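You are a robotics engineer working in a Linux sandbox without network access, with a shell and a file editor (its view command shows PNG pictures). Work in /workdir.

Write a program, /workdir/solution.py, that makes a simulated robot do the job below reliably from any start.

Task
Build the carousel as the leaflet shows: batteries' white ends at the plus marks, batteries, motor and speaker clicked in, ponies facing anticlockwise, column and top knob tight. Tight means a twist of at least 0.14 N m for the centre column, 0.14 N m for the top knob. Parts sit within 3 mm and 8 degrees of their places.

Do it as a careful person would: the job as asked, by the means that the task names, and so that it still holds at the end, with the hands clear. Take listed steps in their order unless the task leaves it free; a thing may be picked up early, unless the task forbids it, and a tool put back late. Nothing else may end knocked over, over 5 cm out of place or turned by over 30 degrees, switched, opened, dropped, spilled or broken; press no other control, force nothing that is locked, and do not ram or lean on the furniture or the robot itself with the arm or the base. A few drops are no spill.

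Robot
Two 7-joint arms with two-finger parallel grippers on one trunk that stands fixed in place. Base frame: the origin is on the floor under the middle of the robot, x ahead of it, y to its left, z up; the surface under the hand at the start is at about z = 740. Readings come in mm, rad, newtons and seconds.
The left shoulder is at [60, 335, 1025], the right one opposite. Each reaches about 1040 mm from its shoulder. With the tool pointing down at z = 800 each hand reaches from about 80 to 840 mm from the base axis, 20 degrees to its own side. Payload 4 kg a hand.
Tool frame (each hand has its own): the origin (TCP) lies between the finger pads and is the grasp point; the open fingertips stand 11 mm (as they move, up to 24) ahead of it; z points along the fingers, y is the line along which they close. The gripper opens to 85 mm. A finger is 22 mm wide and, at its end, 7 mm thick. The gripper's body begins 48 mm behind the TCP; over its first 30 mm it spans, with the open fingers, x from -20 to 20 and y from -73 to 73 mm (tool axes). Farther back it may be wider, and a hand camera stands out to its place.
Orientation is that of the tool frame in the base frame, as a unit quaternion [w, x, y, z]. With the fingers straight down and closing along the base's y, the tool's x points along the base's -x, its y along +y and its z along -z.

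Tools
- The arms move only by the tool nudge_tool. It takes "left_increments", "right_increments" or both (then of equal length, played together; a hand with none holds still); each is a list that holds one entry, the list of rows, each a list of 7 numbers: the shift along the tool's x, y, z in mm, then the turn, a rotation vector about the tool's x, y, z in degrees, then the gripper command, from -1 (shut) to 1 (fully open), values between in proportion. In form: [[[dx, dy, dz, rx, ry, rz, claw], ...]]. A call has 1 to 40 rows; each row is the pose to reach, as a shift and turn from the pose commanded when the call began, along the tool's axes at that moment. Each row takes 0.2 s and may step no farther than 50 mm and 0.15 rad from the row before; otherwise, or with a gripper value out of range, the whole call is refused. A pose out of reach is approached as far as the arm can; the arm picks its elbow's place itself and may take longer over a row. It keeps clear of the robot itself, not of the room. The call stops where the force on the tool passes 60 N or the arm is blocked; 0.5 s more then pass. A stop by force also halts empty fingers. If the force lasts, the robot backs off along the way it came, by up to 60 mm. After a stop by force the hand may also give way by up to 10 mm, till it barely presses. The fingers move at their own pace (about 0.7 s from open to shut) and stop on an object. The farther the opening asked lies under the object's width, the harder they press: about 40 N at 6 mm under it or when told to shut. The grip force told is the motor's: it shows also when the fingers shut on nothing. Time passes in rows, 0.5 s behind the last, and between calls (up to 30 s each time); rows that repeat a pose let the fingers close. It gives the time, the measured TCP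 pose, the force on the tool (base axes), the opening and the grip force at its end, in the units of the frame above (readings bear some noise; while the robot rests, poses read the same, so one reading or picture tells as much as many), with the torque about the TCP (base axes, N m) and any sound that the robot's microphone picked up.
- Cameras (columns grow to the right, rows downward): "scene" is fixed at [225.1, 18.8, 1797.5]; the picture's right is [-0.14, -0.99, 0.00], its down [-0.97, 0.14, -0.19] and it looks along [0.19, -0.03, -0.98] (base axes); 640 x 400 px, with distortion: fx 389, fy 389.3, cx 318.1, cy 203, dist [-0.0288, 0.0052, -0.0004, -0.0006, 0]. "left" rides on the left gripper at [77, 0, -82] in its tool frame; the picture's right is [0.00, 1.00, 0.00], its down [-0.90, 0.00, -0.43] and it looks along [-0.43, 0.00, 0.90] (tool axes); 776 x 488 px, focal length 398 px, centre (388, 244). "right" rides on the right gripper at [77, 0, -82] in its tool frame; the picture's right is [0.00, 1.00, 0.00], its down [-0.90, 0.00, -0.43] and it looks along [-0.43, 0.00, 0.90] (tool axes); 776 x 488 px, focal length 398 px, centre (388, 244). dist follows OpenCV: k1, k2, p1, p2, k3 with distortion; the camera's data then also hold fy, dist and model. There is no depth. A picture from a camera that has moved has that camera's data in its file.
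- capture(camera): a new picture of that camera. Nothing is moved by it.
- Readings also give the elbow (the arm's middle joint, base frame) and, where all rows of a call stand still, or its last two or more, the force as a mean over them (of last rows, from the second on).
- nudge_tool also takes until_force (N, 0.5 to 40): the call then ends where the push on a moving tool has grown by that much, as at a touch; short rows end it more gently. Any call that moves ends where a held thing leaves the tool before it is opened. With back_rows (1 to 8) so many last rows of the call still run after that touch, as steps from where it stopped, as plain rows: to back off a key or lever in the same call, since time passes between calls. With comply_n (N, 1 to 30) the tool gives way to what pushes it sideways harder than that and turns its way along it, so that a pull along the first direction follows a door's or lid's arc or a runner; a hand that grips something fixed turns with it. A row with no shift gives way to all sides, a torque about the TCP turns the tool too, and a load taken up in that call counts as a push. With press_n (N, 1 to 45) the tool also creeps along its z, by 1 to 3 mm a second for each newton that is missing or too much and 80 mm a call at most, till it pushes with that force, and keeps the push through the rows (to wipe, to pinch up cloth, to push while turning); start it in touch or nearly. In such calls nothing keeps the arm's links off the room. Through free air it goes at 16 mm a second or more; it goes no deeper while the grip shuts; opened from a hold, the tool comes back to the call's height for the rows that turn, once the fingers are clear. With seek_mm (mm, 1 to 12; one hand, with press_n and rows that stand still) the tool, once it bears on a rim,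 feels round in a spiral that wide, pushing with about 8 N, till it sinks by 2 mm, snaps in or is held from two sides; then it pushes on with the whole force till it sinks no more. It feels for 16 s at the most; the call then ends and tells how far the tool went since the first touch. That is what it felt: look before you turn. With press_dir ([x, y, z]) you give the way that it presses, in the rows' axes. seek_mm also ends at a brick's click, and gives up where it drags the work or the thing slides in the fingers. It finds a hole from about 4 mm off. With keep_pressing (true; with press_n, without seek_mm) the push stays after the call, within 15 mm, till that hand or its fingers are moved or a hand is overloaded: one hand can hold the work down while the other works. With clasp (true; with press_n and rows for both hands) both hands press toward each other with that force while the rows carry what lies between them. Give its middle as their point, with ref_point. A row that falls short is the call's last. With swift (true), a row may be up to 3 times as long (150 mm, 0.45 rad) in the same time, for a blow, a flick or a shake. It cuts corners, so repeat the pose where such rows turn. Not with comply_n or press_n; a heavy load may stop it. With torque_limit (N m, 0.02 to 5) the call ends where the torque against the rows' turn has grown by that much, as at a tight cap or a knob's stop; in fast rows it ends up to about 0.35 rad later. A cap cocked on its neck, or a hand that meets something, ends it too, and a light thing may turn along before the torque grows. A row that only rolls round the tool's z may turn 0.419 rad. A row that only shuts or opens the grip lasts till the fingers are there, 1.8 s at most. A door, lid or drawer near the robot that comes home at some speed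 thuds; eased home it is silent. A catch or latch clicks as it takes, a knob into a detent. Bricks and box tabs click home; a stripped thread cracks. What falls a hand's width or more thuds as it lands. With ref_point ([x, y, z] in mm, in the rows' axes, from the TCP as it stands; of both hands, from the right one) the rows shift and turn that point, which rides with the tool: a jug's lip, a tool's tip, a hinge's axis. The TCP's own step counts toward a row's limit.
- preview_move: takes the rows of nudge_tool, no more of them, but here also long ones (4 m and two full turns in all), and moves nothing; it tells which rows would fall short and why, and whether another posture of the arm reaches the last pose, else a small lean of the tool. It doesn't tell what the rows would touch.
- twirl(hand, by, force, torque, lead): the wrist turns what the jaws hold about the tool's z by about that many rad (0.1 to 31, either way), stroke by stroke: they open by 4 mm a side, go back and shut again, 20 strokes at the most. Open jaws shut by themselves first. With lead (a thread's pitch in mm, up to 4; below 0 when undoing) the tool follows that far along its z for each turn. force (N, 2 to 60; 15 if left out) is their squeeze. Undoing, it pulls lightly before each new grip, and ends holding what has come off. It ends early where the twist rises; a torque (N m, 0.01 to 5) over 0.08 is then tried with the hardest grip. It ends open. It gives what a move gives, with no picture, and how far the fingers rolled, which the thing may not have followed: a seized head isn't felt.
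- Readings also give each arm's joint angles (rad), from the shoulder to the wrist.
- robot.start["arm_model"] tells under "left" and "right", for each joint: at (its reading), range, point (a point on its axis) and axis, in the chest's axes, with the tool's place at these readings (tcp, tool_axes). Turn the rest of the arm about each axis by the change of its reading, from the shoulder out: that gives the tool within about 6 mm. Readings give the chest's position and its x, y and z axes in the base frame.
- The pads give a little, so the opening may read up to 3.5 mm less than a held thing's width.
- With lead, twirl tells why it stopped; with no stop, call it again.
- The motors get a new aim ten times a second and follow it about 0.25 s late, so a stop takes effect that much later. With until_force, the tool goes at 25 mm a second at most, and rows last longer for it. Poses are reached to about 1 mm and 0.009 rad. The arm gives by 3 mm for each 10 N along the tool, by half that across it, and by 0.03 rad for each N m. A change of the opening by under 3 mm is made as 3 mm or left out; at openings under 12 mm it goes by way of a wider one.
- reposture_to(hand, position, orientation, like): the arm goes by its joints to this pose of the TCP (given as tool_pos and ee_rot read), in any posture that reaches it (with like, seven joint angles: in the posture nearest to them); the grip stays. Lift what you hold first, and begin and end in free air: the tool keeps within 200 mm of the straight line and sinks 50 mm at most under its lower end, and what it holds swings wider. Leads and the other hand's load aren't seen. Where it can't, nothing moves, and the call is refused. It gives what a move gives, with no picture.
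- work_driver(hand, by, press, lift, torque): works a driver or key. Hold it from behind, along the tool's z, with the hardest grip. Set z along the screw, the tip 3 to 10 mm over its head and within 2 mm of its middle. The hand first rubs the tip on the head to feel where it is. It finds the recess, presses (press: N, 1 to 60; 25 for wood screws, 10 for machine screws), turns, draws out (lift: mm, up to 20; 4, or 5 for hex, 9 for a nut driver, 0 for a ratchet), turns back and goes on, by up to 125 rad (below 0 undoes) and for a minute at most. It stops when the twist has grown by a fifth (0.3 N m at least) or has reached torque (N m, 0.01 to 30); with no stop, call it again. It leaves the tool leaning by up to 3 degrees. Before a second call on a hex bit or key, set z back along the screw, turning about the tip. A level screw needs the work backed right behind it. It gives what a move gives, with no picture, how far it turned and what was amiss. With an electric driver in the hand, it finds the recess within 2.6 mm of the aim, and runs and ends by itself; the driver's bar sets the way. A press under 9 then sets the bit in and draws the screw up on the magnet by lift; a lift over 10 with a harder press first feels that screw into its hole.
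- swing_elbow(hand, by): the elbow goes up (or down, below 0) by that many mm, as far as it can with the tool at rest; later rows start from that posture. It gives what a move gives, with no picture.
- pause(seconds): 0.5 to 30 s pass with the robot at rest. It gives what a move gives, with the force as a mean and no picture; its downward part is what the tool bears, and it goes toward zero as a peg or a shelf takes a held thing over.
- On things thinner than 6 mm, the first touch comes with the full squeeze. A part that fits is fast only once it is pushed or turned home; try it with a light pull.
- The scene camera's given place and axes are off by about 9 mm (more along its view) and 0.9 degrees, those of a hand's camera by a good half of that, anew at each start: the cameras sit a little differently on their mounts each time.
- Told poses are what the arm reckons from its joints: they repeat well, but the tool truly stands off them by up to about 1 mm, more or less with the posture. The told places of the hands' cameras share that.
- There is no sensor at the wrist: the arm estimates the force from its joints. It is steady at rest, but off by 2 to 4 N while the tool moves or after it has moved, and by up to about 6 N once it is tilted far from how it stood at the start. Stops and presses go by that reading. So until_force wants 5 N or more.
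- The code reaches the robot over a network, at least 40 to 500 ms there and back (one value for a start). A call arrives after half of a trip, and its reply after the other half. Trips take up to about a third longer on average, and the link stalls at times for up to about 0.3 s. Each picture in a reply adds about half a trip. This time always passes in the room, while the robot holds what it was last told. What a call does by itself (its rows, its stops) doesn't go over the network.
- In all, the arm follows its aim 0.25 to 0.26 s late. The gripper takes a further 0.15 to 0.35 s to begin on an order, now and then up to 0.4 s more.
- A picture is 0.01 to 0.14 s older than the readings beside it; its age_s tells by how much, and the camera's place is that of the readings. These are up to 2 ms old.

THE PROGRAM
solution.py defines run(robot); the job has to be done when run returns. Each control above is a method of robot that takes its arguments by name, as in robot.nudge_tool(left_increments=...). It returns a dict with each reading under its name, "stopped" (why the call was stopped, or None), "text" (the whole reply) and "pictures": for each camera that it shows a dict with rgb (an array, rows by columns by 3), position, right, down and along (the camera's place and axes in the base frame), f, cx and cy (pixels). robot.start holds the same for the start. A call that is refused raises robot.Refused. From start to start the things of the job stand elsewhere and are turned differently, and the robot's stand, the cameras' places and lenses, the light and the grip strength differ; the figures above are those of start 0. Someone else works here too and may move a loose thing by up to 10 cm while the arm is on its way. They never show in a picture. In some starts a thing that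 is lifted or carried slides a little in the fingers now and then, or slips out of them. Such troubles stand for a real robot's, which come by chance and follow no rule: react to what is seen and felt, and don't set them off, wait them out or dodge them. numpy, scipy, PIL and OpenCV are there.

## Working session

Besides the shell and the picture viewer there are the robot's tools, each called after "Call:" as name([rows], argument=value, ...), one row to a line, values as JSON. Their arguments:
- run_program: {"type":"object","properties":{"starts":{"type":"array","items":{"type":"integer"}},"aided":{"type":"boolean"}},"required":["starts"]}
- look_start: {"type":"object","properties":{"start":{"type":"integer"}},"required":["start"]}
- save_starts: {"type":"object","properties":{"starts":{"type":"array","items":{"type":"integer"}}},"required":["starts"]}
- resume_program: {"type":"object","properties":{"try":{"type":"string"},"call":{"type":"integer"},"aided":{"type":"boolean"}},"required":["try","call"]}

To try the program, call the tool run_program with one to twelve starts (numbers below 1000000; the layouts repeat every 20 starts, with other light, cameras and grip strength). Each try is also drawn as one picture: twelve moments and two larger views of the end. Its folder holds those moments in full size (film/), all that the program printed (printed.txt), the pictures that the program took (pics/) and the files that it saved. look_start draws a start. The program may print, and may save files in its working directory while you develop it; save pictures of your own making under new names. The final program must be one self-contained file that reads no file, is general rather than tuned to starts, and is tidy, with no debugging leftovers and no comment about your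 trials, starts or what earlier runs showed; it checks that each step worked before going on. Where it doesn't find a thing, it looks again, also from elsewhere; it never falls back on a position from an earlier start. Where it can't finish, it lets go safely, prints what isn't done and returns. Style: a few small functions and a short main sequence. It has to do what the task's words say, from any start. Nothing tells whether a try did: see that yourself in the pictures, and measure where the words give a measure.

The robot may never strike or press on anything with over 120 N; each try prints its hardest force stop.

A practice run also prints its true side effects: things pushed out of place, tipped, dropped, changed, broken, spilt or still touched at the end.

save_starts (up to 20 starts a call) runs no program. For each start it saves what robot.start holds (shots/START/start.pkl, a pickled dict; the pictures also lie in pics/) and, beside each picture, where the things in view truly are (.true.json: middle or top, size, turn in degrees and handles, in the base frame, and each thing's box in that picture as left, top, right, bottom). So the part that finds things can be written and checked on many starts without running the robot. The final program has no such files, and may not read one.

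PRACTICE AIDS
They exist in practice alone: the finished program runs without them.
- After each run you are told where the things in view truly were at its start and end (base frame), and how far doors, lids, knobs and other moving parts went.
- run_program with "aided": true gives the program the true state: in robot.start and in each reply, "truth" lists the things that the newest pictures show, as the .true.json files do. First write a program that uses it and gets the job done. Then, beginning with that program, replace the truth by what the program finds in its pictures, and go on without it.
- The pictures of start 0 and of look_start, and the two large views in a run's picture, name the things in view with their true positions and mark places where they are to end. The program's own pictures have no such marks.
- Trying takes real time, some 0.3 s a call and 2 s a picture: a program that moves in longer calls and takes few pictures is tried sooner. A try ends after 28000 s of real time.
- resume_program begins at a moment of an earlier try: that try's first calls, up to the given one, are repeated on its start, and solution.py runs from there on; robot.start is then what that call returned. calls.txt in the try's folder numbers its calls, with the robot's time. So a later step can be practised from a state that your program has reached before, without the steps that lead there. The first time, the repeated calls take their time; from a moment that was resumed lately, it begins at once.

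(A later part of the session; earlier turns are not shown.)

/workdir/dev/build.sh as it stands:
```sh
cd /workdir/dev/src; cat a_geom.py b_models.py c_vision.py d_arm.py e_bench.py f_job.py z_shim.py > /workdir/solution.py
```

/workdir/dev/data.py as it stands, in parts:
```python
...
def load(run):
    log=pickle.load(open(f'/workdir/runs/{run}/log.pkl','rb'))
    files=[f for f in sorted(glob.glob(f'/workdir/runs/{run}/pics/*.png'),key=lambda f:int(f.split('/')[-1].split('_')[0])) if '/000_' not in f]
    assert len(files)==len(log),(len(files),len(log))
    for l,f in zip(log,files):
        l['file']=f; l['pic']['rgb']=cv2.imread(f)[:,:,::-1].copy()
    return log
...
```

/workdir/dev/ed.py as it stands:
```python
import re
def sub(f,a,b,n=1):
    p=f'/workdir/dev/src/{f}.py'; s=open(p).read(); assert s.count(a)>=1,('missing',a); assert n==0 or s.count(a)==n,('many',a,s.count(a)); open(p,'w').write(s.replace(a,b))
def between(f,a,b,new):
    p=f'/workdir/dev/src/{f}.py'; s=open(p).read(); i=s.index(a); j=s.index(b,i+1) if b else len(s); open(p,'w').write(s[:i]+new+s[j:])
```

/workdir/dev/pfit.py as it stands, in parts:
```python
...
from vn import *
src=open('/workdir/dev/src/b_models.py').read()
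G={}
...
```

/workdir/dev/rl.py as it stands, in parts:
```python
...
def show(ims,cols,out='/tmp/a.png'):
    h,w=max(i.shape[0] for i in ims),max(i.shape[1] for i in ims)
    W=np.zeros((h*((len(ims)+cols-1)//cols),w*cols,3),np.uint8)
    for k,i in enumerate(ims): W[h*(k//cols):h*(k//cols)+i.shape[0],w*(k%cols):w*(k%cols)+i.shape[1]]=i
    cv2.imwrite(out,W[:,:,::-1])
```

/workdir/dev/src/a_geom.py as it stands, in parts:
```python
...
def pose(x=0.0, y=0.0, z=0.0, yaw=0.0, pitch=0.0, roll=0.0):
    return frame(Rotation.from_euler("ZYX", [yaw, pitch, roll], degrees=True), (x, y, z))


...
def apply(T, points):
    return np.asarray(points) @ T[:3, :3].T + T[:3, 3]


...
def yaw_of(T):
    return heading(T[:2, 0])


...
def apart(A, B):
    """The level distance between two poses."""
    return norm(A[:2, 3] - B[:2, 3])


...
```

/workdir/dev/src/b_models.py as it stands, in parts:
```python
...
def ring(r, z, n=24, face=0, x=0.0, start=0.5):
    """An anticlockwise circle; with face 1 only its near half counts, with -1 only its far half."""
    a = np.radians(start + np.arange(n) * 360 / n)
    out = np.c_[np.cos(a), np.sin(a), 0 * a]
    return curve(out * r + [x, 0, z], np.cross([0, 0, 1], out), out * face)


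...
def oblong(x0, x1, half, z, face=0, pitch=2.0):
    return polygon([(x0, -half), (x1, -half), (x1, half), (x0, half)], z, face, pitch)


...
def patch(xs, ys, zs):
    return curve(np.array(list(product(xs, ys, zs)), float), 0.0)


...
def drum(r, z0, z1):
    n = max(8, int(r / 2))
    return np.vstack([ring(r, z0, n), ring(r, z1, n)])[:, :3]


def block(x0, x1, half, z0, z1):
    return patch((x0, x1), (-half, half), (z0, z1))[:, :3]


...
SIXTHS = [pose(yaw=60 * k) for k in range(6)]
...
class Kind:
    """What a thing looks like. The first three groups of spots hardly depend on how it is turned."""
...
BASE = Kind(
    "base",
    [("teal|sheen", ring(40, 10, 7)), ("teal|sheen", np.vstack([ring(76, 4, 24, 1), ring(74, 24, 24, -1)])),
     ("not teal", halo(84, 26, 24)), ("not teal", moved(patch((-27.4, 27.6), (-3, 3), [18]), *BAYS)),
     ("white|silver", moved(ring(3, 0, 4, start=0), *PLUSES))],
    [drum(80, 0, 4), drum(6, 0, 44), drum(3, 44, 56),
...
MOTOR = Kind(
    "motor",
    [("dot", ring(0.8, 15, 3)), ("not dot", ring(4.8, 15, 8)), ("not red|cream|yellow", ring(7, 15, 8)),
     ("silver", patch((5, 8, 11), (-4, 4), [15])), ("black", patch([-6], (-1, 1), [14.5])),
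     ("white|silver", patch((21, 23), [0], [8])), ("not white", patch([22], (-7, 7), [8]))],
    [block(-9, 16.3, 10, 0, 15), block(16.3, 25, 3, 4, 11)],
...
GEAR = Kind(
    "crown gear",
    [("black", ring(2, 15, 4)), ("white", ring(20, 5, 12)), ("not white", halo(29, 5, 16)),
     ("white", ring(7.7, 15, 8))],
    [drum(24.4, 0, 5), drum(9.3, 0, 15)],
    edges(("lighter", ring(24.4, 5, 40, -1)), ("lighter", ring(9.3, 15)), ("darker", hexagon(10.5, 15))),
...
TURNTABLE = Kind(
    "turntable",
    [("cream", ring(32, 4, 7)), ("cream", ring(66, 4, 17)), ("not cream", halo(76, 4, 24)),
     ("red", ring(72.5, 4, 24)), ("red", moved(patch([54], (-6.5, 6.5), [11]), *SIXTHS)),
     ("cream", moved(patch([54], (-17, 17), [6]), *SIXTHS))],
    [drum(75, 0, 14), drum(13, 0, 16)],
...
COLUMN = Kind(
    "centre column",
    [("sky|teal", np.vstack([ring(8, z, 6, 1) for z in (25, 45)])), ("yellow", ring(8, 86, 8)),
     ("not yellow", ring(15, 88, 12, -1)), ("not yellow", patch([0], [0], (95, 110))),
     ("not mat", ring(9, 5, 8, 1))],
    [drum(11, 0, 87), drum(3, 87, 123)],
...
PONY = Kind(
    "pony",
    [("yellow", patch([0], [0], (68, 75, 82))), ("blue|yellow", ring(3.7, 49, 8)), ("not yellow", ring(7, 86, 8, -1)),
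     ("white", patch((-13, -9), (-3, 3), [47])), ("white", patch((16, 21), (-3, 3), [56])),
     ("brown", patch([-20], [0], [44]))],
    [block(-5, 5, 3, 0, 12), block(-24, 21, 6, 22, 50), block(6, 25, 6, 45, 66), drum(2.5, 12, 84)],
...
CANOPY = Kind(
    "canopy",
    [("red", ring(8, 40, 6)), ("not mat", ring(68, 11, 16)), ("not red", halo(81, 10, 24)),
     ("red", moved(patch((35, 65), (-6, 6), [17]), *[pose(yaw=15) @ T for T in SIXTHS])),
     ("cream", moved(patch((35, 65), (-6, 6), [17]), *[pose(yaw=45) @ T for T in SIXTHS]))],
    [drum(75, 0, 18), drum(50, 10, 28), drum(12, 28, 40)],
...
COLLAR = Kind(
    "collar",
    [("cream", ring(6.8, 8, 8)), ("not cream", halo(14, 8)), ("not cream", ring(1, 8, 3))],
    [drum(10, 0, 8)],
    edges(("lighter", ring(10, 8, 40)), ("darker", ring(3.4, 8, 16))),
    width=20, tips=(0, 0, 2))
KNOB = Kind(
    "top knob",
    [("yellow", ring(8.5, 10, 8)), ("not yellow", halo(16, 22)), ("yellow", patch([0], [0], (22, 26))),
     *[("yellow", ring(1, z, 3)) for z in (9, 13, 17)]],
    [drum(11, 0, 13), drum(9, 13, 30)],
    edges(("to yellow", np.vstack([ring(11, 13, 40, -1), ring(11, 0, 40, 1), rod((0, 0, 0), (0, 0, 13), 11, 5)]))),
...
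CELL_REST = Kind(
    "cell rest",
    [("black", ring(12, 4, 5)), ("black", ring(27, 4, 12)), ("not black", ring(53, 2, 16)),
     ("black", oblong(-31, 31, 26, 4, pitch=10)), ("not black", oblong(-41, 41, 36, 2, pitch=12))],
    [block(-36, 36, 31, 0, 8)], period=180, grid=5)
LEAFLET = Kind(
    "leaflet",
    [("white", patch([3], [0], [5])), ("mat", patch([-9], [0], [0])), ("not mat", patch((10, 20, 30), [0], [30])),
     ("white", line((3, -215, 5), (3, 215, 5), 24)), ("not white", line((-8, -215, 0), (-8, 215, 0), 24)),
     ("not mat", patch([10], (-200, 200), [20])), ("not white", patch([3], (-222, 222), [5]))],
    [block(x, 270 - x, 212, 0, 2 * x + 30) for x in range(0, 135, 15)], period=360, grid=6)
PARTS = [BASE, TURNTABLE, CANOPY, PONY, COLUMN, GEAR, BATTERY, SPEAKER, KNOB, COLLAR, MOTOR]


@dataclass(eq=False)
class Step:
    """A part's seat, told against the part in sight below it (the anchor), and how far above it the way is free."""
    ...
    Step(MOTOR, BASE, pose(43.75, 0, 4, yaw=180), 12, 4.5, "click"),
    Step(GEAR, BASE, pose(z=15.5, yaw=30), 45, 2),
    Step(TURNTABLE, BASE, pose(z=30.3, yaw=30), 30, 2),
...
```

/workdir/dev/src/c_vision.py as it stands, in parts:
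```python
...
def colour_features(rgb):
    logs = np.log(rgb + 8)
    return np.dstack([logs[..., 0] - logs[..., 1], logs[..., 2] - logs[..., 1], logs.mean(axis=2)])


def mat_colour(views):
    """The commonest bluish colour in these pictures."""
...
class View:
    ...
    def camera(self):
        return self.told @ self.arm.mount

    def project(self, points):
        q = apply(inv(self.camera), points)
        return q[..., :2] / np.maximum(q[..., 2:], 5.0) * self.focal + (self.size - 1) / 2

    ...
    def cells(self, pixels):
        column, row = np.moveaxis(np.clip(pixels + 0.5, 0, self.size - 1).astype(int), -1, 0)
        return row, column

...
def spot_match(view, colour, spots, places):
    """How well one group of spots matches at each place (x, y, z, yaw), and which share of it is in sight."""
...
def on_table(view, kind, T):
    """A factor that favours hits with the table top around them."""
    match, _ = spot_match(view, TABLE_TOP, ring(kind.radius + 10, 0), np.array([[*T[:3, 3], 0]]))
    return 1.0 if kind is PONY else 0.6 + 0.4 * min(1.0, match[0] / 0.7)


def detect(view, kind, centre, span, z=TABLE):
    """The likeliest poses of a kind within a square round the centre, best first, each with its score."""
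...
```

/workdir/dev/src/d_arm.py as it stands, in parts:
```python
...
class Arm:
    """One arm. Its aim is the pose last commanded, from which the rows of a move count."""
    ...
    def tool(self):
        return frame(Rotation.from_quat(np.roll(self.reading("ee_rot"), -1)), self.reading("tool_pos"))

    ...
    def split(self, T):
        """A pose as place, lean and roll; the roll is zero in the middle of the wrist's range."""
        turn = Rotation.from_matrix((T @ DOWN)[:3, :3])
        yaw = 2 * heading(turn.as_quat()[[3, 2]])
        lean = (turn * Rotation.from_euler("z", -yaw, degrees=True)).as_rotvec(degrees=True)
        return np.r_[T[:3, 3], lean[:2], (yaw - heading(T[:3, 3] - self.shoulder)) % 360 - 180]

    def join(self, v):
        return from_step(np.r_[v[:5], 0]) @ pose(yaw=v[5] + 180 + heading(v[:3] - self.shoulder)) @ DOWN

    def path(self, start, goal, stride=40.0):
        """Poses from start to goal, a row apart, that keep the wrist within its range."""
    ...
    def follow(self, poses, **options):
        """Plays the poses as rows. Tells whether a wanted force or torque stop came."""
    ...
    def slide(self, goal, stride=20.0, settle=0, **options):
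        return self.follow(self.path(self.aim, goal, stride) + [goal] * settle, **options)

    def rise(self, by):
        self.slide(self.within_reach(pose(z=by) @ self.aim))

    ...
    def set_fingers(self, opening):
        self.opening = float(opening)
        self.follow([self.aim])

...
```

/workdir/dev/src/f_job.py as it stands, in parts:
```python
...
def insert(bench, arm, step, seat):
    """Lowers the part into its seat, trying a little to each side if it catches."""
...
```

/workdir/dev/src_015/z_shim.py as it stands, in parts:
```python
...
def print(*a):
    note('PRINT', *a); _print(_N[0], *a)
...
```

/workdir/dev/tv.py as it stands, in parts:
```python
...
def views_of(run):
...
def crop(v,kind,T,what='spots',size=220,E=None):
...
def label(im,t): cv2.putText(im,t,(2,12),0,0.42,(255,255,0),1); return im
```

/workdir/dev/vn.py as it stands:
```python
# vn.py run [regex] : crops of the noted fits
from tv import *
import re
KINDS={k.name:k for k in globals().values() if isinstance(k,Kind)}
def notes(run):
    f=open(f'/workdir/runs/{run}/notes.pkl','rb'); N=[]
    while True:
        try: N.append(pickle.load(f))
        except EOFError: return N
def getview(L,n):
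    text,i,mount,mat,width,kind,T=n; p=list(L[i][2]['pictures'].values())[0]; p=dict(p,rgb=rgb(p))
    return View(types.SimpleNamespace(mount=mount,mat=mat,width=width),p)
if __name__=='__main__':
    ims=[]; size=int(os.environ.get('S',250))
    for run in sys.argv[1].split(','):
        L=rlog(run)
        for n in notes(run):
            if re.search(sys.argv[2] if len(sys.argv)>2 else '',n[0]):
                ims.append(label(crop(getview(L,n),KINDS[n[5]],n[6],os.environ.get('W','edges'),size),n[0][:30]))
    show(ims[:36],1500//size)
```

```bash
cd /workdir/dev; cat > /tmp/p.py <<'E'
import sys; sys.path.insert(0,'/workdir/dev')
from vn import *
V,truth,arms=views_of('016_start2')
T=[T for k,T in truth if k=='turntable'][0]
print({s:a.mat for s,a in arms.items()})
for v in V:
    print(v.i,v.arm.side,mat_colour([v]), [round(float(spot_match(v,c,g,np.array([[*T[:3,3],yaw_of(T)]]))[0][0]),2) for c,g in TURNTABLE.spots], [(round(float(s),2)) for s,_ in detect(v,TURNTABLE,T[:2,3],130)], np.median((colour_features(v.rgb)-v.arm.mat)[v.cells(v.project(apply(T,ring(32,4)[:,:3])))],0),np.median((colour_features(v.rgb)-v.arm.mat)[v.cells(v.project(apply(T,ring(72.5,4)[:,:3])))],0))
E
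python3 /tmp/p.py
```

```text
{'left': array([-0.15,  0.09,  4.81], dtype=float32), 'right': array([-0.14,  0.09,  4.97], dtype=float32)}
3 left [-0.15  0.09  4.89] [0.5, 0.5, 0.5, 0.5, 0.5, 0.5] [] [0.03 0.01 0.03] [0.03 0.01 0.03]
5 left [-0.15  0.09  4.8 ] [0.99, 0.39, 0.78, 0.12, 0.17, 0.84] [0.79, 0.13] [ 0.24 -0.29  0.46] [ 0.23 -0.27  0.03]
7 left [-0.15  0.09  4.81] [0.99, 0.36, 0.81, 0.11, 0.23, 0.58] [0.45] [ 0.23 -0.28  0.42] [ 0.14 -0.04 -0.  ]
9 left [-0.15  0.09  4.79] [0.99, 0.34, 0.76, 0.07, 0.37, 0.5] [0.46, 0.14] [ 0.24 -0.29  0.31] [ 0.19 -0.1  -0.09]
11 left [-0.15  0.09  4.83] [0.5, 0.5, 0.5, 0.5, 0.5, 0.5] [] [-0.    0.   -0.05] [-0.    0.   -0.05]
14 right [-0.14  0.09  5.04] [0.5, 0.5, 0.5, 0.5, 0.5, 0.5] [] [-0.14 -0.25 -0.59] [-0.14 -0.25 -0.59]
16 right [-0.13  0.09  4.95] [0.5, 0.5, 0.5, 0.5, 0.5, 0.5] [] [-0.75 -0.08 -0.58] [-0.82 -0.08 -0.54]
18 right [-0.13  0.09  4.99] [0.99, 0.57, 0.87, 0.25, 0.38, 0.78] [0.87] [ 0.22 -0.28  0.47] [ 0.23 -0.26 -0.06]
20 right [-0.14  0.09  4.93] [0.98, 0.09, 0.99, 0.21, 0.06, 0.99] [] [ 0.23 -0.28  0.38] [ 0.23 -0.19 -0.16]
22 right [-0.14  0.09  5.09] [0.5, 0.5, 0.5, 0.5, 0.5, 0.5] [] [-0.01 -0.    0.14] [ 0.   -0.    0.17]
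24 right [-0.13  0.09  4.94] [0.5, 0.5, 0.5, 0.5, 0.5, 0.5] [] [ 0.15 -0.14 -1.03] [ 0.17 -0.17 -1.08]
26 right [-0.13  0.09  4.91] [0.5, 0.76, 0.99, 0.18, 0.32, 0.66] [] [ 0.22 -0.27  0.38] [ 0.21 -0.22 -0.59]
28 right [-0.13  0.09  4.88] [0.5, 0.5, 0.5, 0.5, 0.5, 0.5] [] [-0.2  -0.12  0.06] [-0.2  -0.12  0.06]
30 right [-0.13  0.09  4.89] [0.5, 0.5, 0.5, 0.5, 0.5, 0.5] [] [ 0.   -0.01  0.05] [ 0.   -0.01  0.05]
33 left [-0.15  0.09  4.83] [0.99, 0.37, 1.0, 0.35, 0.21, 0.93] [0.3, 0.16, 0.11] [ 0.23 -0.29  0.51] [ 0.02 -0.   -0.06]
35 left [-0.15  0.09  4.81] [0.99, 0.41, 1.0, 0.14, 0.27, 0.75] [0.29, 0.14, 0.11] [ 0.23 -0.28  0.44] [ 0.04 -0.01 -0.04]
37 left [-0.14  0.09  4.82] [0.99, 0.35, 1.0, 0.16, 0.22, 0.43] [0.27, 0.14] [ 0.23 -0.28  0.41] [ 0.03 -0.01  0.01]
39 left [-0.15  0.09  4.84] [0.99, 0.41, 1.0, 0.21, 0.14, 0.79] [0.31, 0.13, 0.11] [ 0.23 -0.29  0.4 ] [ 0.03 -0.01 -0.03]
```

```bash
cd /workdir/dev; cat t_fake.py; ls /workdir/shots/13 /workdir/shots/13/pics; python3 - <<'E'
import json,glob
for f in glob.glob('/workdir/shots/13/pics/*.true.json'):
    d=json.load(open(f)); d=d if isinstance(d,list) else d.get('things',d)
    print(f,[t for t in d if t['name'] in('battery','cell rest')])
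E
```

```text
# kinematic stand-in for the robot: checks planning and motion code on the true layouts
from rl import *
import json, sys, types, time
os.makedirs('/tmp/fake',exist_ok=True); os.chdir('/tmp/fake')
exec(open('/workdir/solution.py').read())
NAMES={'carousel base':(BASE,90),'crown gear':(GEAR,0),'turntable':(TURNTABLE,0),'pony':(PONY,0),'striped canopy':(CANOPY,30),'collar':(COLLAR,0),'battery':(BATTERY,90),'carousel motor':(MOTOR,-90),'speaker':(SPEAKER,0),'centre column':(COLUMN,0),'top knob':(KNOB,0)}
def layout(s):
    out=[]
    for f in glob.glob(f'/workdir/shots/{s}/pics/*.true.json'):
        for t in json.load(open(f))['things']:
            if t['name'] in NAMES:
                k,o=NAMES[t['name']]; T=pose(*t['centre'][:2],t['foot_top_z'][0],t['yaw']+o)@pose(-6.45*(k is MOTOR))
                if not any(x.kind is k and apart(x.pose,T)<3 for x in out): out.append(Thing(k,T,k is BASE))
    return out
if __name__=='__main__':
  for s in range(20):
    r=types.SimpleNamespace(start=pickle.load(open(f'/workdir/shots/{s}/start.pkl','rb'))); b=Bench(r); b.things=layout(s); line_=[]
    for st in STEPS:
        seat=b.built(st.anchor).pose@st.seat
        op=[(plan_move(b,t,seat,st.entry,upright=st.fastening=='screw'),t) for t in b.loose(st.kind)]
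        if not op: line_.append('-'); continue
        p,t=min(op,key=lambda o:o[0].cost); line_.append(f"{st.kind.name.split()[-1][:3]}:{p.arm.side[0]}{p.cost:.0f}"+(f"/{180-tilt_of(p.grip):.0f}" if tilt_of(p.grip)<179 else '')); t.pose=p.target; t.built=True
    print(s,[int(norm((a.shoulder-b.built(BASE).pose[:3,3])[:2])) for a in b.arms],[int(a.split(a.aim)[5]) for a in b.arms],[int(-a.sign*np.degrees(a.reading('joint angles')[6])) for a in b.arms],*line_)
/workdir/shots/13:
pics
start.pkl

/workdir/shots/13/pics:
000_left.json
000_left.png
000_left.true.json
000_right.json
000_right.png
000_right.true.json
000_scene.json
000_scene.png
000_scene.true.json
/workdir/shots/13/pics/000_scene.true.json [{'name': 'battery', 'centre': [376.0, -139.0, 747.0], 'size': [14.0, 50.0, 14.0], 'yaw': -66.0, 'tilt': 0, 'foot_top_z': [740.0, 754.0], 'box': [447, 196, 471, 205]}, {'name': 'battery', 'centre': [473.0, -51.0, 751.0], 'size': [14.0, 50.0, 14.0], 'yaw': 31.0, 'tilt': 0, 'foot_top_z': [744.0, 758.0], 'box': [396, 191, 402, 209]}]
/workdir/shots/13/pics/000_right.true.json [{'name': 'battery', 'centre': [376.0, -139.0, 747.0], 'size': [14.0, 50.0, 14.0], 'yaw': -66.0, 'tilt': 0, 'foot_top_z': [740.0, 754.0], 'box': [265, 0, 314, 75]}, {'name': 'battery', 'centre': [473.0, -51.0, 751.0], 'size': [14.0, 50.0, 14.0], 'yaw': 31.0, 'tilt': 0, 'foot_top_z': [744.0, 758.0], 'box': [376, 148, 434, 191]}]
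/workdir/shots/13/pics/000_left.true.json [{'name': 'battery', 'centre': [376.0, -139.0, 747.0], 'size': [14.0, 50.0, 14.0], 'yaw': -66.0, 'tilt': 0, 'foot_top_z': [740.0, 754.0]}, {'name': 'battery', 'centre': [473.0, -51.0, 751.0], 'size': [14.0, 50.0, 14.0], 'yaw': 31.0, 'tilt': 0, 'foot_top_z': [744.0, 758.0], 'box': [0, 124, 39, 167]}]
```

```bash
cd /workdir/dev; python3 -c "
from rl import *
im=cv2.imread('/workdir/shots/13/pics/000_right.png')[:,:,::-1]
show([cv2.resize(im[110:230,330:480],None,fx=4,fy=4,interpolation=cv2.INTER_CUBIC),im],2)"; sh build.sh; python3 t_fake.py | cut -c1-200
```

```text
0 0 [631, 566] [-159, 179] [-144, 149] bat:l1 bat:r1000 spe:l0 mot:r1 gea:r0 tur:l0 col:r0 pon:l1 pon:l0 pon:l0 pon:l0 pon:r0 pon:r2 can:r0 col:r0 -
0 1 [648, 666] [-165, 154] [-157, 142] bat:r1 bat:r3 spe:l0 mot:l1 gea:l0 tur:l0 col:r0 pon:l2 pon:l0 pon:l0 pon:l0 pon:r1 pon:l4 can:r1 col:l1 -
0 2 [694, 610] [-148, 178] [-141, 149] bat:r1 bat:r8/8 spe:r0 mot:r0 gea:r0 tur:l2 col:r0 pon:r3 pon:l0 pon:l0 pon:r1 pon:r2 pon:r12/8 can:r0 col:r0 -
0 3 [518, 573] [-164, 163] [-152, 145] bat:l1 bat:r1 spe:l1 mot:l3 gea:r0 tur:l0 col:r0 pon:l2 pon:l3 pon:l1 pon:l0 pon:l0 pon:l0 can:r0 col:r0 -
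0 4 [556, 717] [162, 154] [141, 139] bat:l1 bat:l1 spe:l0 mot:l0 gea:r4/4 tur:l0 col:l1 pon:l0 pon:l1 pon:l2 pon:l2 pon:l0 pon:l0 can:l0 col:l0 -
0 5 [584, 691] [-169, 147] [-142, 140] bat:l3 bat:l4 spe:l0 mot:l0 gea:l1 tur:l0 col:r2 pon:l2 pon:l0 pon:l0 pon:l0 pon:l1 pon:l1000 can:l1 col:l0 -
0 6 [674, 745] [-167, 159] [-154, 143] bat:l1 bat:l10/14 spe:l3/4 mot:r4 gea:r6/8 tur:l0 col:r1000 pon:l0 pon:l2 pon:l9/8 pon:l7/4 pon:l0 pon:l0 can:l5/8 col:r9/14 -
0 7 [551, 647] [-173, 137] [-151, 136] bat:l1 bat:l4 spe:l0 mot:l3 gea:r0 tur:l0 col:r0 pon:l0 pon:l1 pon:l1000 pon:l2 pon:l0 pon:l0 can:r0 col:r1 -
0 8 [664, 677] [-163, 165] [-153, 139] bat:r1 bat:r4 spe:r0 mot:l1 gea:r1 tur:l0 col:r1 pon:l0 pon:l0 pon:r1 pon:r3 pon:l7/4 pon:l0 can:r2 col:r2 -
0 9 [610, 762] [171, 147] [156, 140] bat:l2 bat:l4 spe:l0 mot:r12/20 gea:l1 tur:l0 col:r1000 pon:l1 pon:l5 pon:l2 pon:l0 pon:l0 pon:l0 can:l3/4 col:l1 -
0 10 [577, 764] [-177, 154] [167, 144] bat:l1 bat:r5/4 spe:l0 mot:l2 gea:l3 tur:l0 col:l1000 pon:l0 pon:l0 pon:l0 pon:l1 pon:l3 pon:l3 can:l0 col:l4/4 -
0 11 [594, 535] [-157, -178] [-141, -152] bat:r1 bat:r1 spe:r0 mot:r1 gea:r0 tur:l0 col:r0 pon:l0 pon:l0 pon:l1 pon:r2 pon:l2 pon:l0 can:r0 col:r0 -
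0 12 [556, 582] [-159, 179] [-147, 149] bat:r1 bat:r1 spe:l0 mot:l0 gea:r0 tur:l0 col:r0 pon:r1 pon:r2 pon:l1 pon:l0 pon:l0 pon:l0 can:r0 col:r0 -
0 13 [515, 678] [-169, 144] [-159, 136] bat:l1 bat:l3 spe:l0 mot:l1 gea:l1 tur:l0 col:r1 pon:l4 pon:l3 pon:l0 pon:l0 pon:l0 pon:l1 can:l1 col:l1 -
0 14 [694, 745] [-169, 154] [-150, 141] bat:l2 bat:l7 spe:l0 mot:l4/4 gea:r6/8 tur:l2 col:r1000 pon:l0 pon:r5/4 pon:l9/8 pon:l9/8 pon:l1 pon:l0 can:r8/14 col:r8/14 -
0 15 [591, 618] [-163, 156] [-141, 144] bat:r2 bat:r2 spe:r0 mot:r0 gea:r0 tur:l0 col:r0 pon:r2 pon:r3 pon:l1 pon:l0 pon:l0 pon:l0 can:r0 col:r0 -
0 16 [580, 680] [-159, 162] [-146, 143] bat:r4 bat:r3 spe:l0 mot:l2 gea:r1 tur:l0 col:r1 pon:l3 pon:l3 pon:l0 pon:l0 pon:l0 pon:l1 can:r2 col:l1 -
0 17 [562, 641] [-169, 165] [-155, 144] bat:r2 bat:r4 spe:l0 mot:r0 gea:r1 tur:l0 col:r0 pon:l0 pon:l0 pon:r2 pon:l3 pon:l0 pon:l0 can:r0 col:r0 -
0 18 [662, 624] [-164, 169] [-150, 148] bat:l1 bat:r13/20 spe:r0 mot:r0 gea:r0 tur:l0 col:r0 pon:l0 pon:l0 pon:r2 pon:r2 pon:l2 pon:l0 can:r0 col:r0 -
0 19 [670, 638] [-160, 172] [-146, 133] bat:r2 bat:r3 spe:r0 mot:r0 gea:r1 tur:l0 col:r0 pon:r1 pon:r2 pon:r3 pon:l1 pon:l0 pon:l0 can:r0 col:r0 -
```

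View /tmp/a.png

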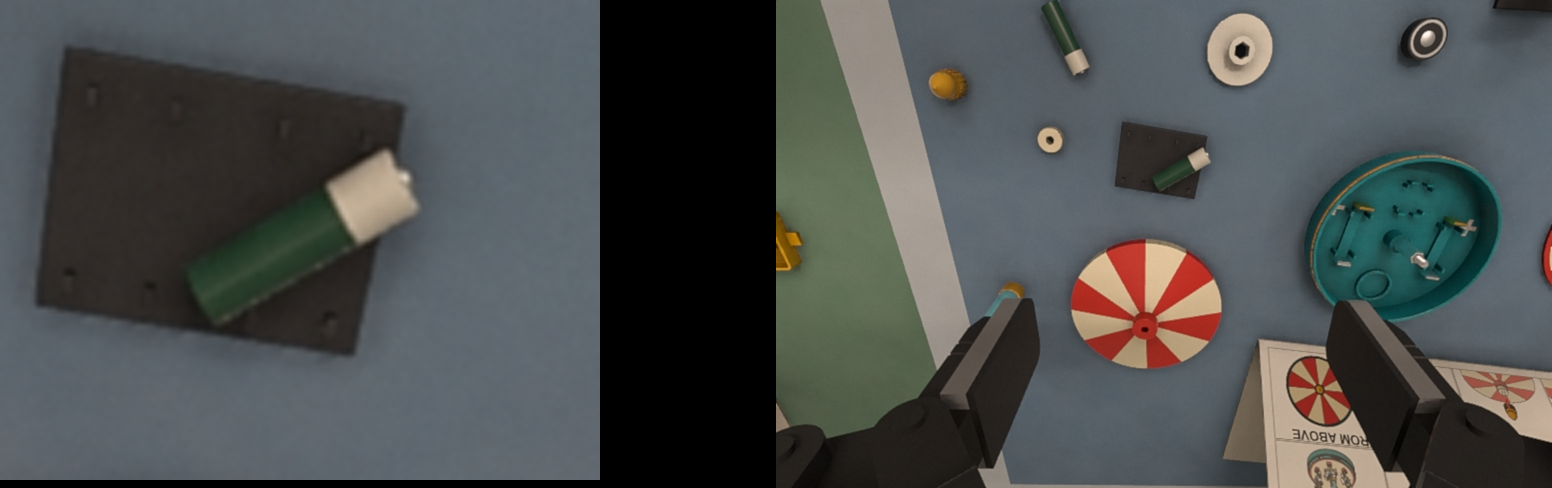

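```bash
cd /workdir/dev; python3 - <<'E'
from ed import *
# ---- models
between('b_models','''    [block(-36, 36, 31, 0, 8)], period=180, grid=5)''','LEAFLET = Kind(','''    [block(-36, 36, 31, 0, 4), *[drum(2, 0, 10) + (x, y, 0) for x in (-29, -11, 11, 29) for y in (-22, 22)]],
    period=180, grid=5)
PONY_STAND = Kind(
    "pony stand",
    [("not mat", oblong(-80, 80, 25, 5, pitch=20)), ("black", patch((-33, 33), (-4, 4), [5])),
     ("black", oblong(-86, 86, 35, 5, pitch=12)), ("not black", oblong(-99, 99, 47, 2, pitch=12))],
    [block(-92, 92, 40, 0, 5), *[block(-8, 8, 6, 0, 14) + (x, y, 0) for x in (-66, 0, 66) for y in (-25, 25)]],
    period=180, grid=6)
''')
sub('b_models','''    [("not mat", oblong(-80, 80, 25, 5, pitch=20)), ("black", patch((-33, 33), (-4, 4), [5])),
''','''    [("black|white", ring(15, 5, 5)), ("black|white", ring(34, 5, 12)), ("not black", ring(108, 2, 16)),
''')
between('b_models','    Step(GEAR, BASE',None,'''    Step(GEAR, BASE, pose(z=15, yaw=30), 45, 2.5),
    Step(TURNTABLE, BASE, pose(z=30, yaw=30), 30, 2.5),
    Step(COLUMN, TURNTABLE, pose(z=16), 14, 7, "screw"),
    *[Step(PONY, TURNTABLE, socket @ pose(54, 0, 4, yaw=90), 14, 2.5) for socket in SIXTHS],
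    Step(CANOPY, TURNTABLE, pose(z=82, yaw=30), 44, 2.5),
    Step(COLLAR, CANOPY, pose(z=40), 22, 2.5),
    Step(KNOB, CANOPY, pose(z=48), 14, 7.5, "screw"),
]
''')
sub('b_models','KNOB, COLLAR, MOTOR]\n','KNOB, COLLAR, MOTOR]\nFIXTURES = [LEAFLET, CELL_REST, PONY_STAND]\n')
E
cat t_det.py; python3 - <<'E'
import json,glob
for f in glob.glob('/workdir/shots/13/pics/000_scene.true.json'):
    print([t for t in json.load(open(f))['things'] if t['name'] not in('pony',)])
E
```

```text
from tv import *
kinds=[k for k in PARTS if len(sys.argv)<3 or k.name.split()[-1] in sys.argv[2:]]
stat={k.name:dict(best=[],false=[],groups=[],feat={},t=0,err=[]) for k in kinds}; ims=[]
for s in eval(sys.argv[1]):
    V,truth,arms=views_of(s if isinstance(s,str) else f'009_start{s}')
    V=[v for v in V if v.tool[2,3]>1000][:12]
    for k in kinds:
        S=stat[k.name]; t0=time.time(); hits=[(sc*on_table(v,k,T),T,v) for v in V for sc,T in detect(v,k,v.camera[:2,3],420,745 if k is PONY else 740)]; S['t']+=time.time()-t0
        tr=[T for n,T in truth if n==k.name]
        for T0 in tr:
            h=[x for x in hits if apart(x[1],T0)<16]
            if not h: S['best'].append((0,None)); print('missed',s,k.name,T0[:2,3]); continue
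            sc,T,v=max(h,key=lambda x:x[0]); S['best'].append((sc,label(crop(v,k,T,size=150),f'{s} {sc:.2f}')))
            p=k.period; S['err'].append(abs((yaw_of(T)-yaw_of(T0)+p/2)%p-p/2) if p else 0)
            pl=np.array([[*T[:3,3],yaw_of(T)]]); S['groups'].append([spot_match(v,c,g,pl)[0][0] for c,g in k.spots])
            for j,(c,g) in enumerate(k.spots):
                g=moved(g,T); g=g[v.faces(T[:3,3],g[:,6:9])]
                if not c.startswith('not'): S['feat'].setdefault((j,c),[]).append(v.maps['features'][v.cells(v.project(g[:,:3]))])
        f=[x for x in hits if all(apart(x[1],T0)>=16 for T0 in tr)]
        if f and len(tr)==k.count: sc,T,v=max(f,key=lambda x:x[0]); S['false'].append((sc,label(crop(v,k,T,size=150),f'F {s} {sc:.2f}')))
for k in kinds:
    S=stat[k.name]; b=sorted(S['best'],key=lambda x:x[0]); f=sorted(S['false'],key=lambda x:-x[0])
    print(k.name,'t%.0f'%S['t'],'true',np.array([x[0] for x in b[:4]]),'false',np.array([x[0] for x in f[:3]]),'groups',np.mean(S['groups'],0),'yawerr',np.sort(S['err'])[-2:])
    if os.environ.get('F'):
      for key,F in S['feat'].items():
        F=np.vstack(F); q=np.percentile(F,[16,50,84],axis=0); print('    ',key,q[1],(q[2]-q[0])/2)
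    Z=np.zeros((150,150,3),np.uint8); ims+=([x[1] for x in b if x[1] is not None]+[Z]*3)[:3]+([x[1] for x in f]+[Z]*2)[:2]
show(ims,10)
[{'name': 'carousel base', 'centre': [539.0, 147.0, 768.0], 'size': [160.0, 160.0, 56.0], 'yaw': 81.0, 'tilt': 0, 'foot_top_z': [740.0, 796.0], 'box': [276, 201, 358, 259]}, {'name': 'crown gear', 'centre': [383.0, -9.0, 748.0], 'size': [49.0, 49.0, 15.0], 'yaw': -1.0, 'tilt': 0, 'foot_top_z': [740.0, 755.0], 'box': [413, 220, 438, 236]}, {'name': 'turntable', 'centre': [532.0, 365.0, 748.0], 'size': [150.0, 150.0, 16.0], 'yaw': -85.0, 'tilt': 0, 'foot_top_z': [740.0, 756.0], 'box': [192, 263, 282, 325]}, {'name': 'striped canopy', 'centre': [618.0, -83.0, 760.0], 'size': [151.0, 151.0, 40.0], 'yaw': -90.0, 'tilt': 0, 'foot_top_z': [740.0, 780.0], 'box': [321, 159, 386, 194]}, {'name': 'collar', 'centre': [450.0, -160.0, 744.0], 'size': [20.0, 20.0, 8.0], 'yaw': -21.0, 'tilt': 0, 'foot_top_z': [740.0, 748.0], 'box': [428, 183, 438, 190]}, {'name': 'battery', 'centre': [376.0, -139.0, 747.0], 'size': [14.0, 50.0, 14.0], 'yaw': -66.0, 'tilt': 0, 'foot_top_z': [740.0, 754.0], 'box': [447, 196, 471, 205]}, {'name': 'battery', 'centre': [473.0, -51.0, 751.0], 'size': [14.0, 50.0, 14.0], 'yaw': 31.0, 'tilt': 0, 'foot_top_z': [744.0, 758.0], 'box': [396, 191, 402, 209]}, {'name': 'carousel motor', 'centre': [285.0, 52.0, 747.0], 'size': [20.0, 37.0, 15.0], 'yaw': 45.0, 'tilt': 0, 'foot_top_z': [740.0, 755.0], 'box': [449, 253, 464, 269]}, {'name': 'speaker', 'centre': [375.0, 127.0, 746.0], 'size': [28.0, 28.0, 12.0], 'yaw': -17.0, 'tilt': 0, 'foot_top_z': [740.0, 752.0], 'box': [385, 253, 401, 267]}, {'name': 'centre column', 'centre': [602.0, -217.0, 801.0], 'size': [22.0, 22.0, 123.0], 'yaw': -93.0, 'tilt': 0, 'foot_top_z': [740.0, 863.0], 'box':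 [386, 113, 398, 161]}]
```

```bash
cd /workdir/dev; cat > /tmp/exp.py <<'E'

def run(robot):
    robot.start.setdefault("arm_model", {s: {"point": [[0,0,0],[60,335*k,0]]} for s,k in (("left",1),("right",-1))})
    arm = Arm(robot, "right"); arm.set_fingers(50); home = arm.aim
    arm.rise(60)
    for row in ([0,0,0,0.01,0,20],[0,0,0,0.1,0,-20],[0,0,0,0.5,0,20],[0,0,0,2,0,-20],[0,0,0,5,0,20],[30,0,0,0,0,-20]):
        try: robot.preview_move(right_increments=[[row+[0.2]]]); r=robot.nudge_tool(right_increments=[[row+[0.2]]]); arm.reply=r; print(row,'ok')
        except robot.Refused as e: print(row,str(e)[:100])
    arm.aim=arm.tool
    for k in range(6):
        t0=arm.reply['t']
        arm.slide(arm.join(np.r_[home[:2,3],home[2,3]+60,0,0,140])); start=arm.aim; t1=arm.reply['t']
        s=arm.follow([start@pose(z=a/360,yaw=a) for a in np.linspace(0,265,13)],torque_limit=0.22)
        print(s,arm.split(arm.tool),round(t1-t0,1),round(arm.reply['t']-t1,1))
E
cd src; cat a_geom.py b_models.py c_vision.py d_arm.py /tmp/exp.py z_shim.py > /workdir/solution.py
cd ..; cat > /tmp/p.py <<'E'
import sys; sys.path.insert(0,'/workdir/dev')
from tv import *
ims=[]
for s in range(20,30):
    V,truth,arms=views_of(f'009_start{s}'); V=[v for v in V if v.tool[2,3]>1000][:12]
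    for k in (PONY_STAND,CELL_REST):
        h=sorted([(sc*on_table(v,k,T),T,v) for v in V for sc,T in detect(v,k,v.camera[:2,3],420)],key=lambda x:-x[0])
        o=[x[0] for x in h if apart(x[1],h[0][1])>40]
        ims.append(label(crop(h[0][2],k,h[0][1],size=220),f'{s} {h[0][0]:.2f} {max(o+[0]):.2f}'))
show(ims,6)
E
python3 /tmp/p.py
```

```text
(no output)
```

Call:
resume_program(try="016_start3", call=427, aided=true)

```text
start 3: the program ran to its end; ended at 982 s after 26 calls; force stops 0; side effects: none; picture: runs/019_start3/film.png
truly, at the start (base frame, mm): carousel base middle [488.0, 45.0, 768.0], turned -86.0 degrees; crown gear middle [657.0, -129.0, 748.0], turned 3.0 degrees; turntable middle [533.0, 260.0, 748.0], turned -135.0 degrees; pony middle [312.0, 308.0, 787.0], turned -90.0 degrees; pony middle [312.0, 242.0, 787.0], turned -90.0 degrees; pony middle [312.0, 176.0, 787.0], turned -90.0 degrees; pony middle [362.0, 308.0, 787.0], turned -90.0 degrees; pony middle [362.0, 242.0, 787.0], turned -90.0 degrees; pony middle [362.0, 176.0, 787.0], turned -90.0 degrees; striped canopy middle [505.0, -136.0, 760.0], turned -178.0 degrees; collar middle [622.0, -265.0, 744.0], turned -153.0 degrees; battery middle [297.0, -232.0, 747.0], turned -57.0 degrees; battery middle [651.0, 53.0, 747.0], turned -112.0 degrees; carousel motor middle [334.0, -31.0, 747.0], turned 97.0 degrees; speaker middle [323.0, 34.0, 746.0], turned -152.0 degrees; centre column middle [494.0, -248.0, 801.0], turned -55.0 degrees
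truly, at the end (base frame, mm): carousel base middle [489.0, 43.0, 768.0], turned -85.0 degrees; turntable middle [489.0, 42.0, 778.0], turned -145.0 degrees; striped canopy middle [489.0, 42.0, 872.0], turned -145.0 degrees; collar middle [489.0, 42.0, 896.0], turned -115.0 degrees; top knob middle [489.0, 43.0, 915.0], turned 15.0 degrees; green plug middle [477.0, 630.0, 747.0], turned -90.0 degrees; cell rest middle [357.0, -95.0, 745.0], turned -90.0 degrees; pony stand middle [337.0, 242.0, 747.0], turned -90.0 degrees; leaflet middle [809.0, 125.0, 873.0], turned -94.0 degrees
4 [0, 0, 0, 0.01, 0, 20] ok
6 [0, 0, 0, 0.1, 0, -20] ok
8 [0, 0, 0, 0.5, 0, 20] ok
10 [0, 0, 0, 2, 0, -20] ok
12 [0, 0, 0, 5, 0, 20] ok
14 [30, 0, 0, 0, 0, -20] row 1 steps farther than a row can; nothing moved
16 False [ 487.8    42.6   987.5     0.32    0.02 -125.43] 1.3 4.9
18 False [ 488.7    43.5   987.1     0.4     0.1  -125.19] 7.4 5.1
20 True [487.3   42.3  988.8    0.07  -0.14 -76.38] 7.4 6.7
22 False [ 488.     43.5   987.     -0.14   -0.33 -124.92] 6.2 5.1
24 True [488.    43.   987.9   -0.23   0.34 -41.82] 7.4 6.3
26 False [ 487.9    42.8   988.      0.16    0.01 -124.71] 5.2 5.1
```

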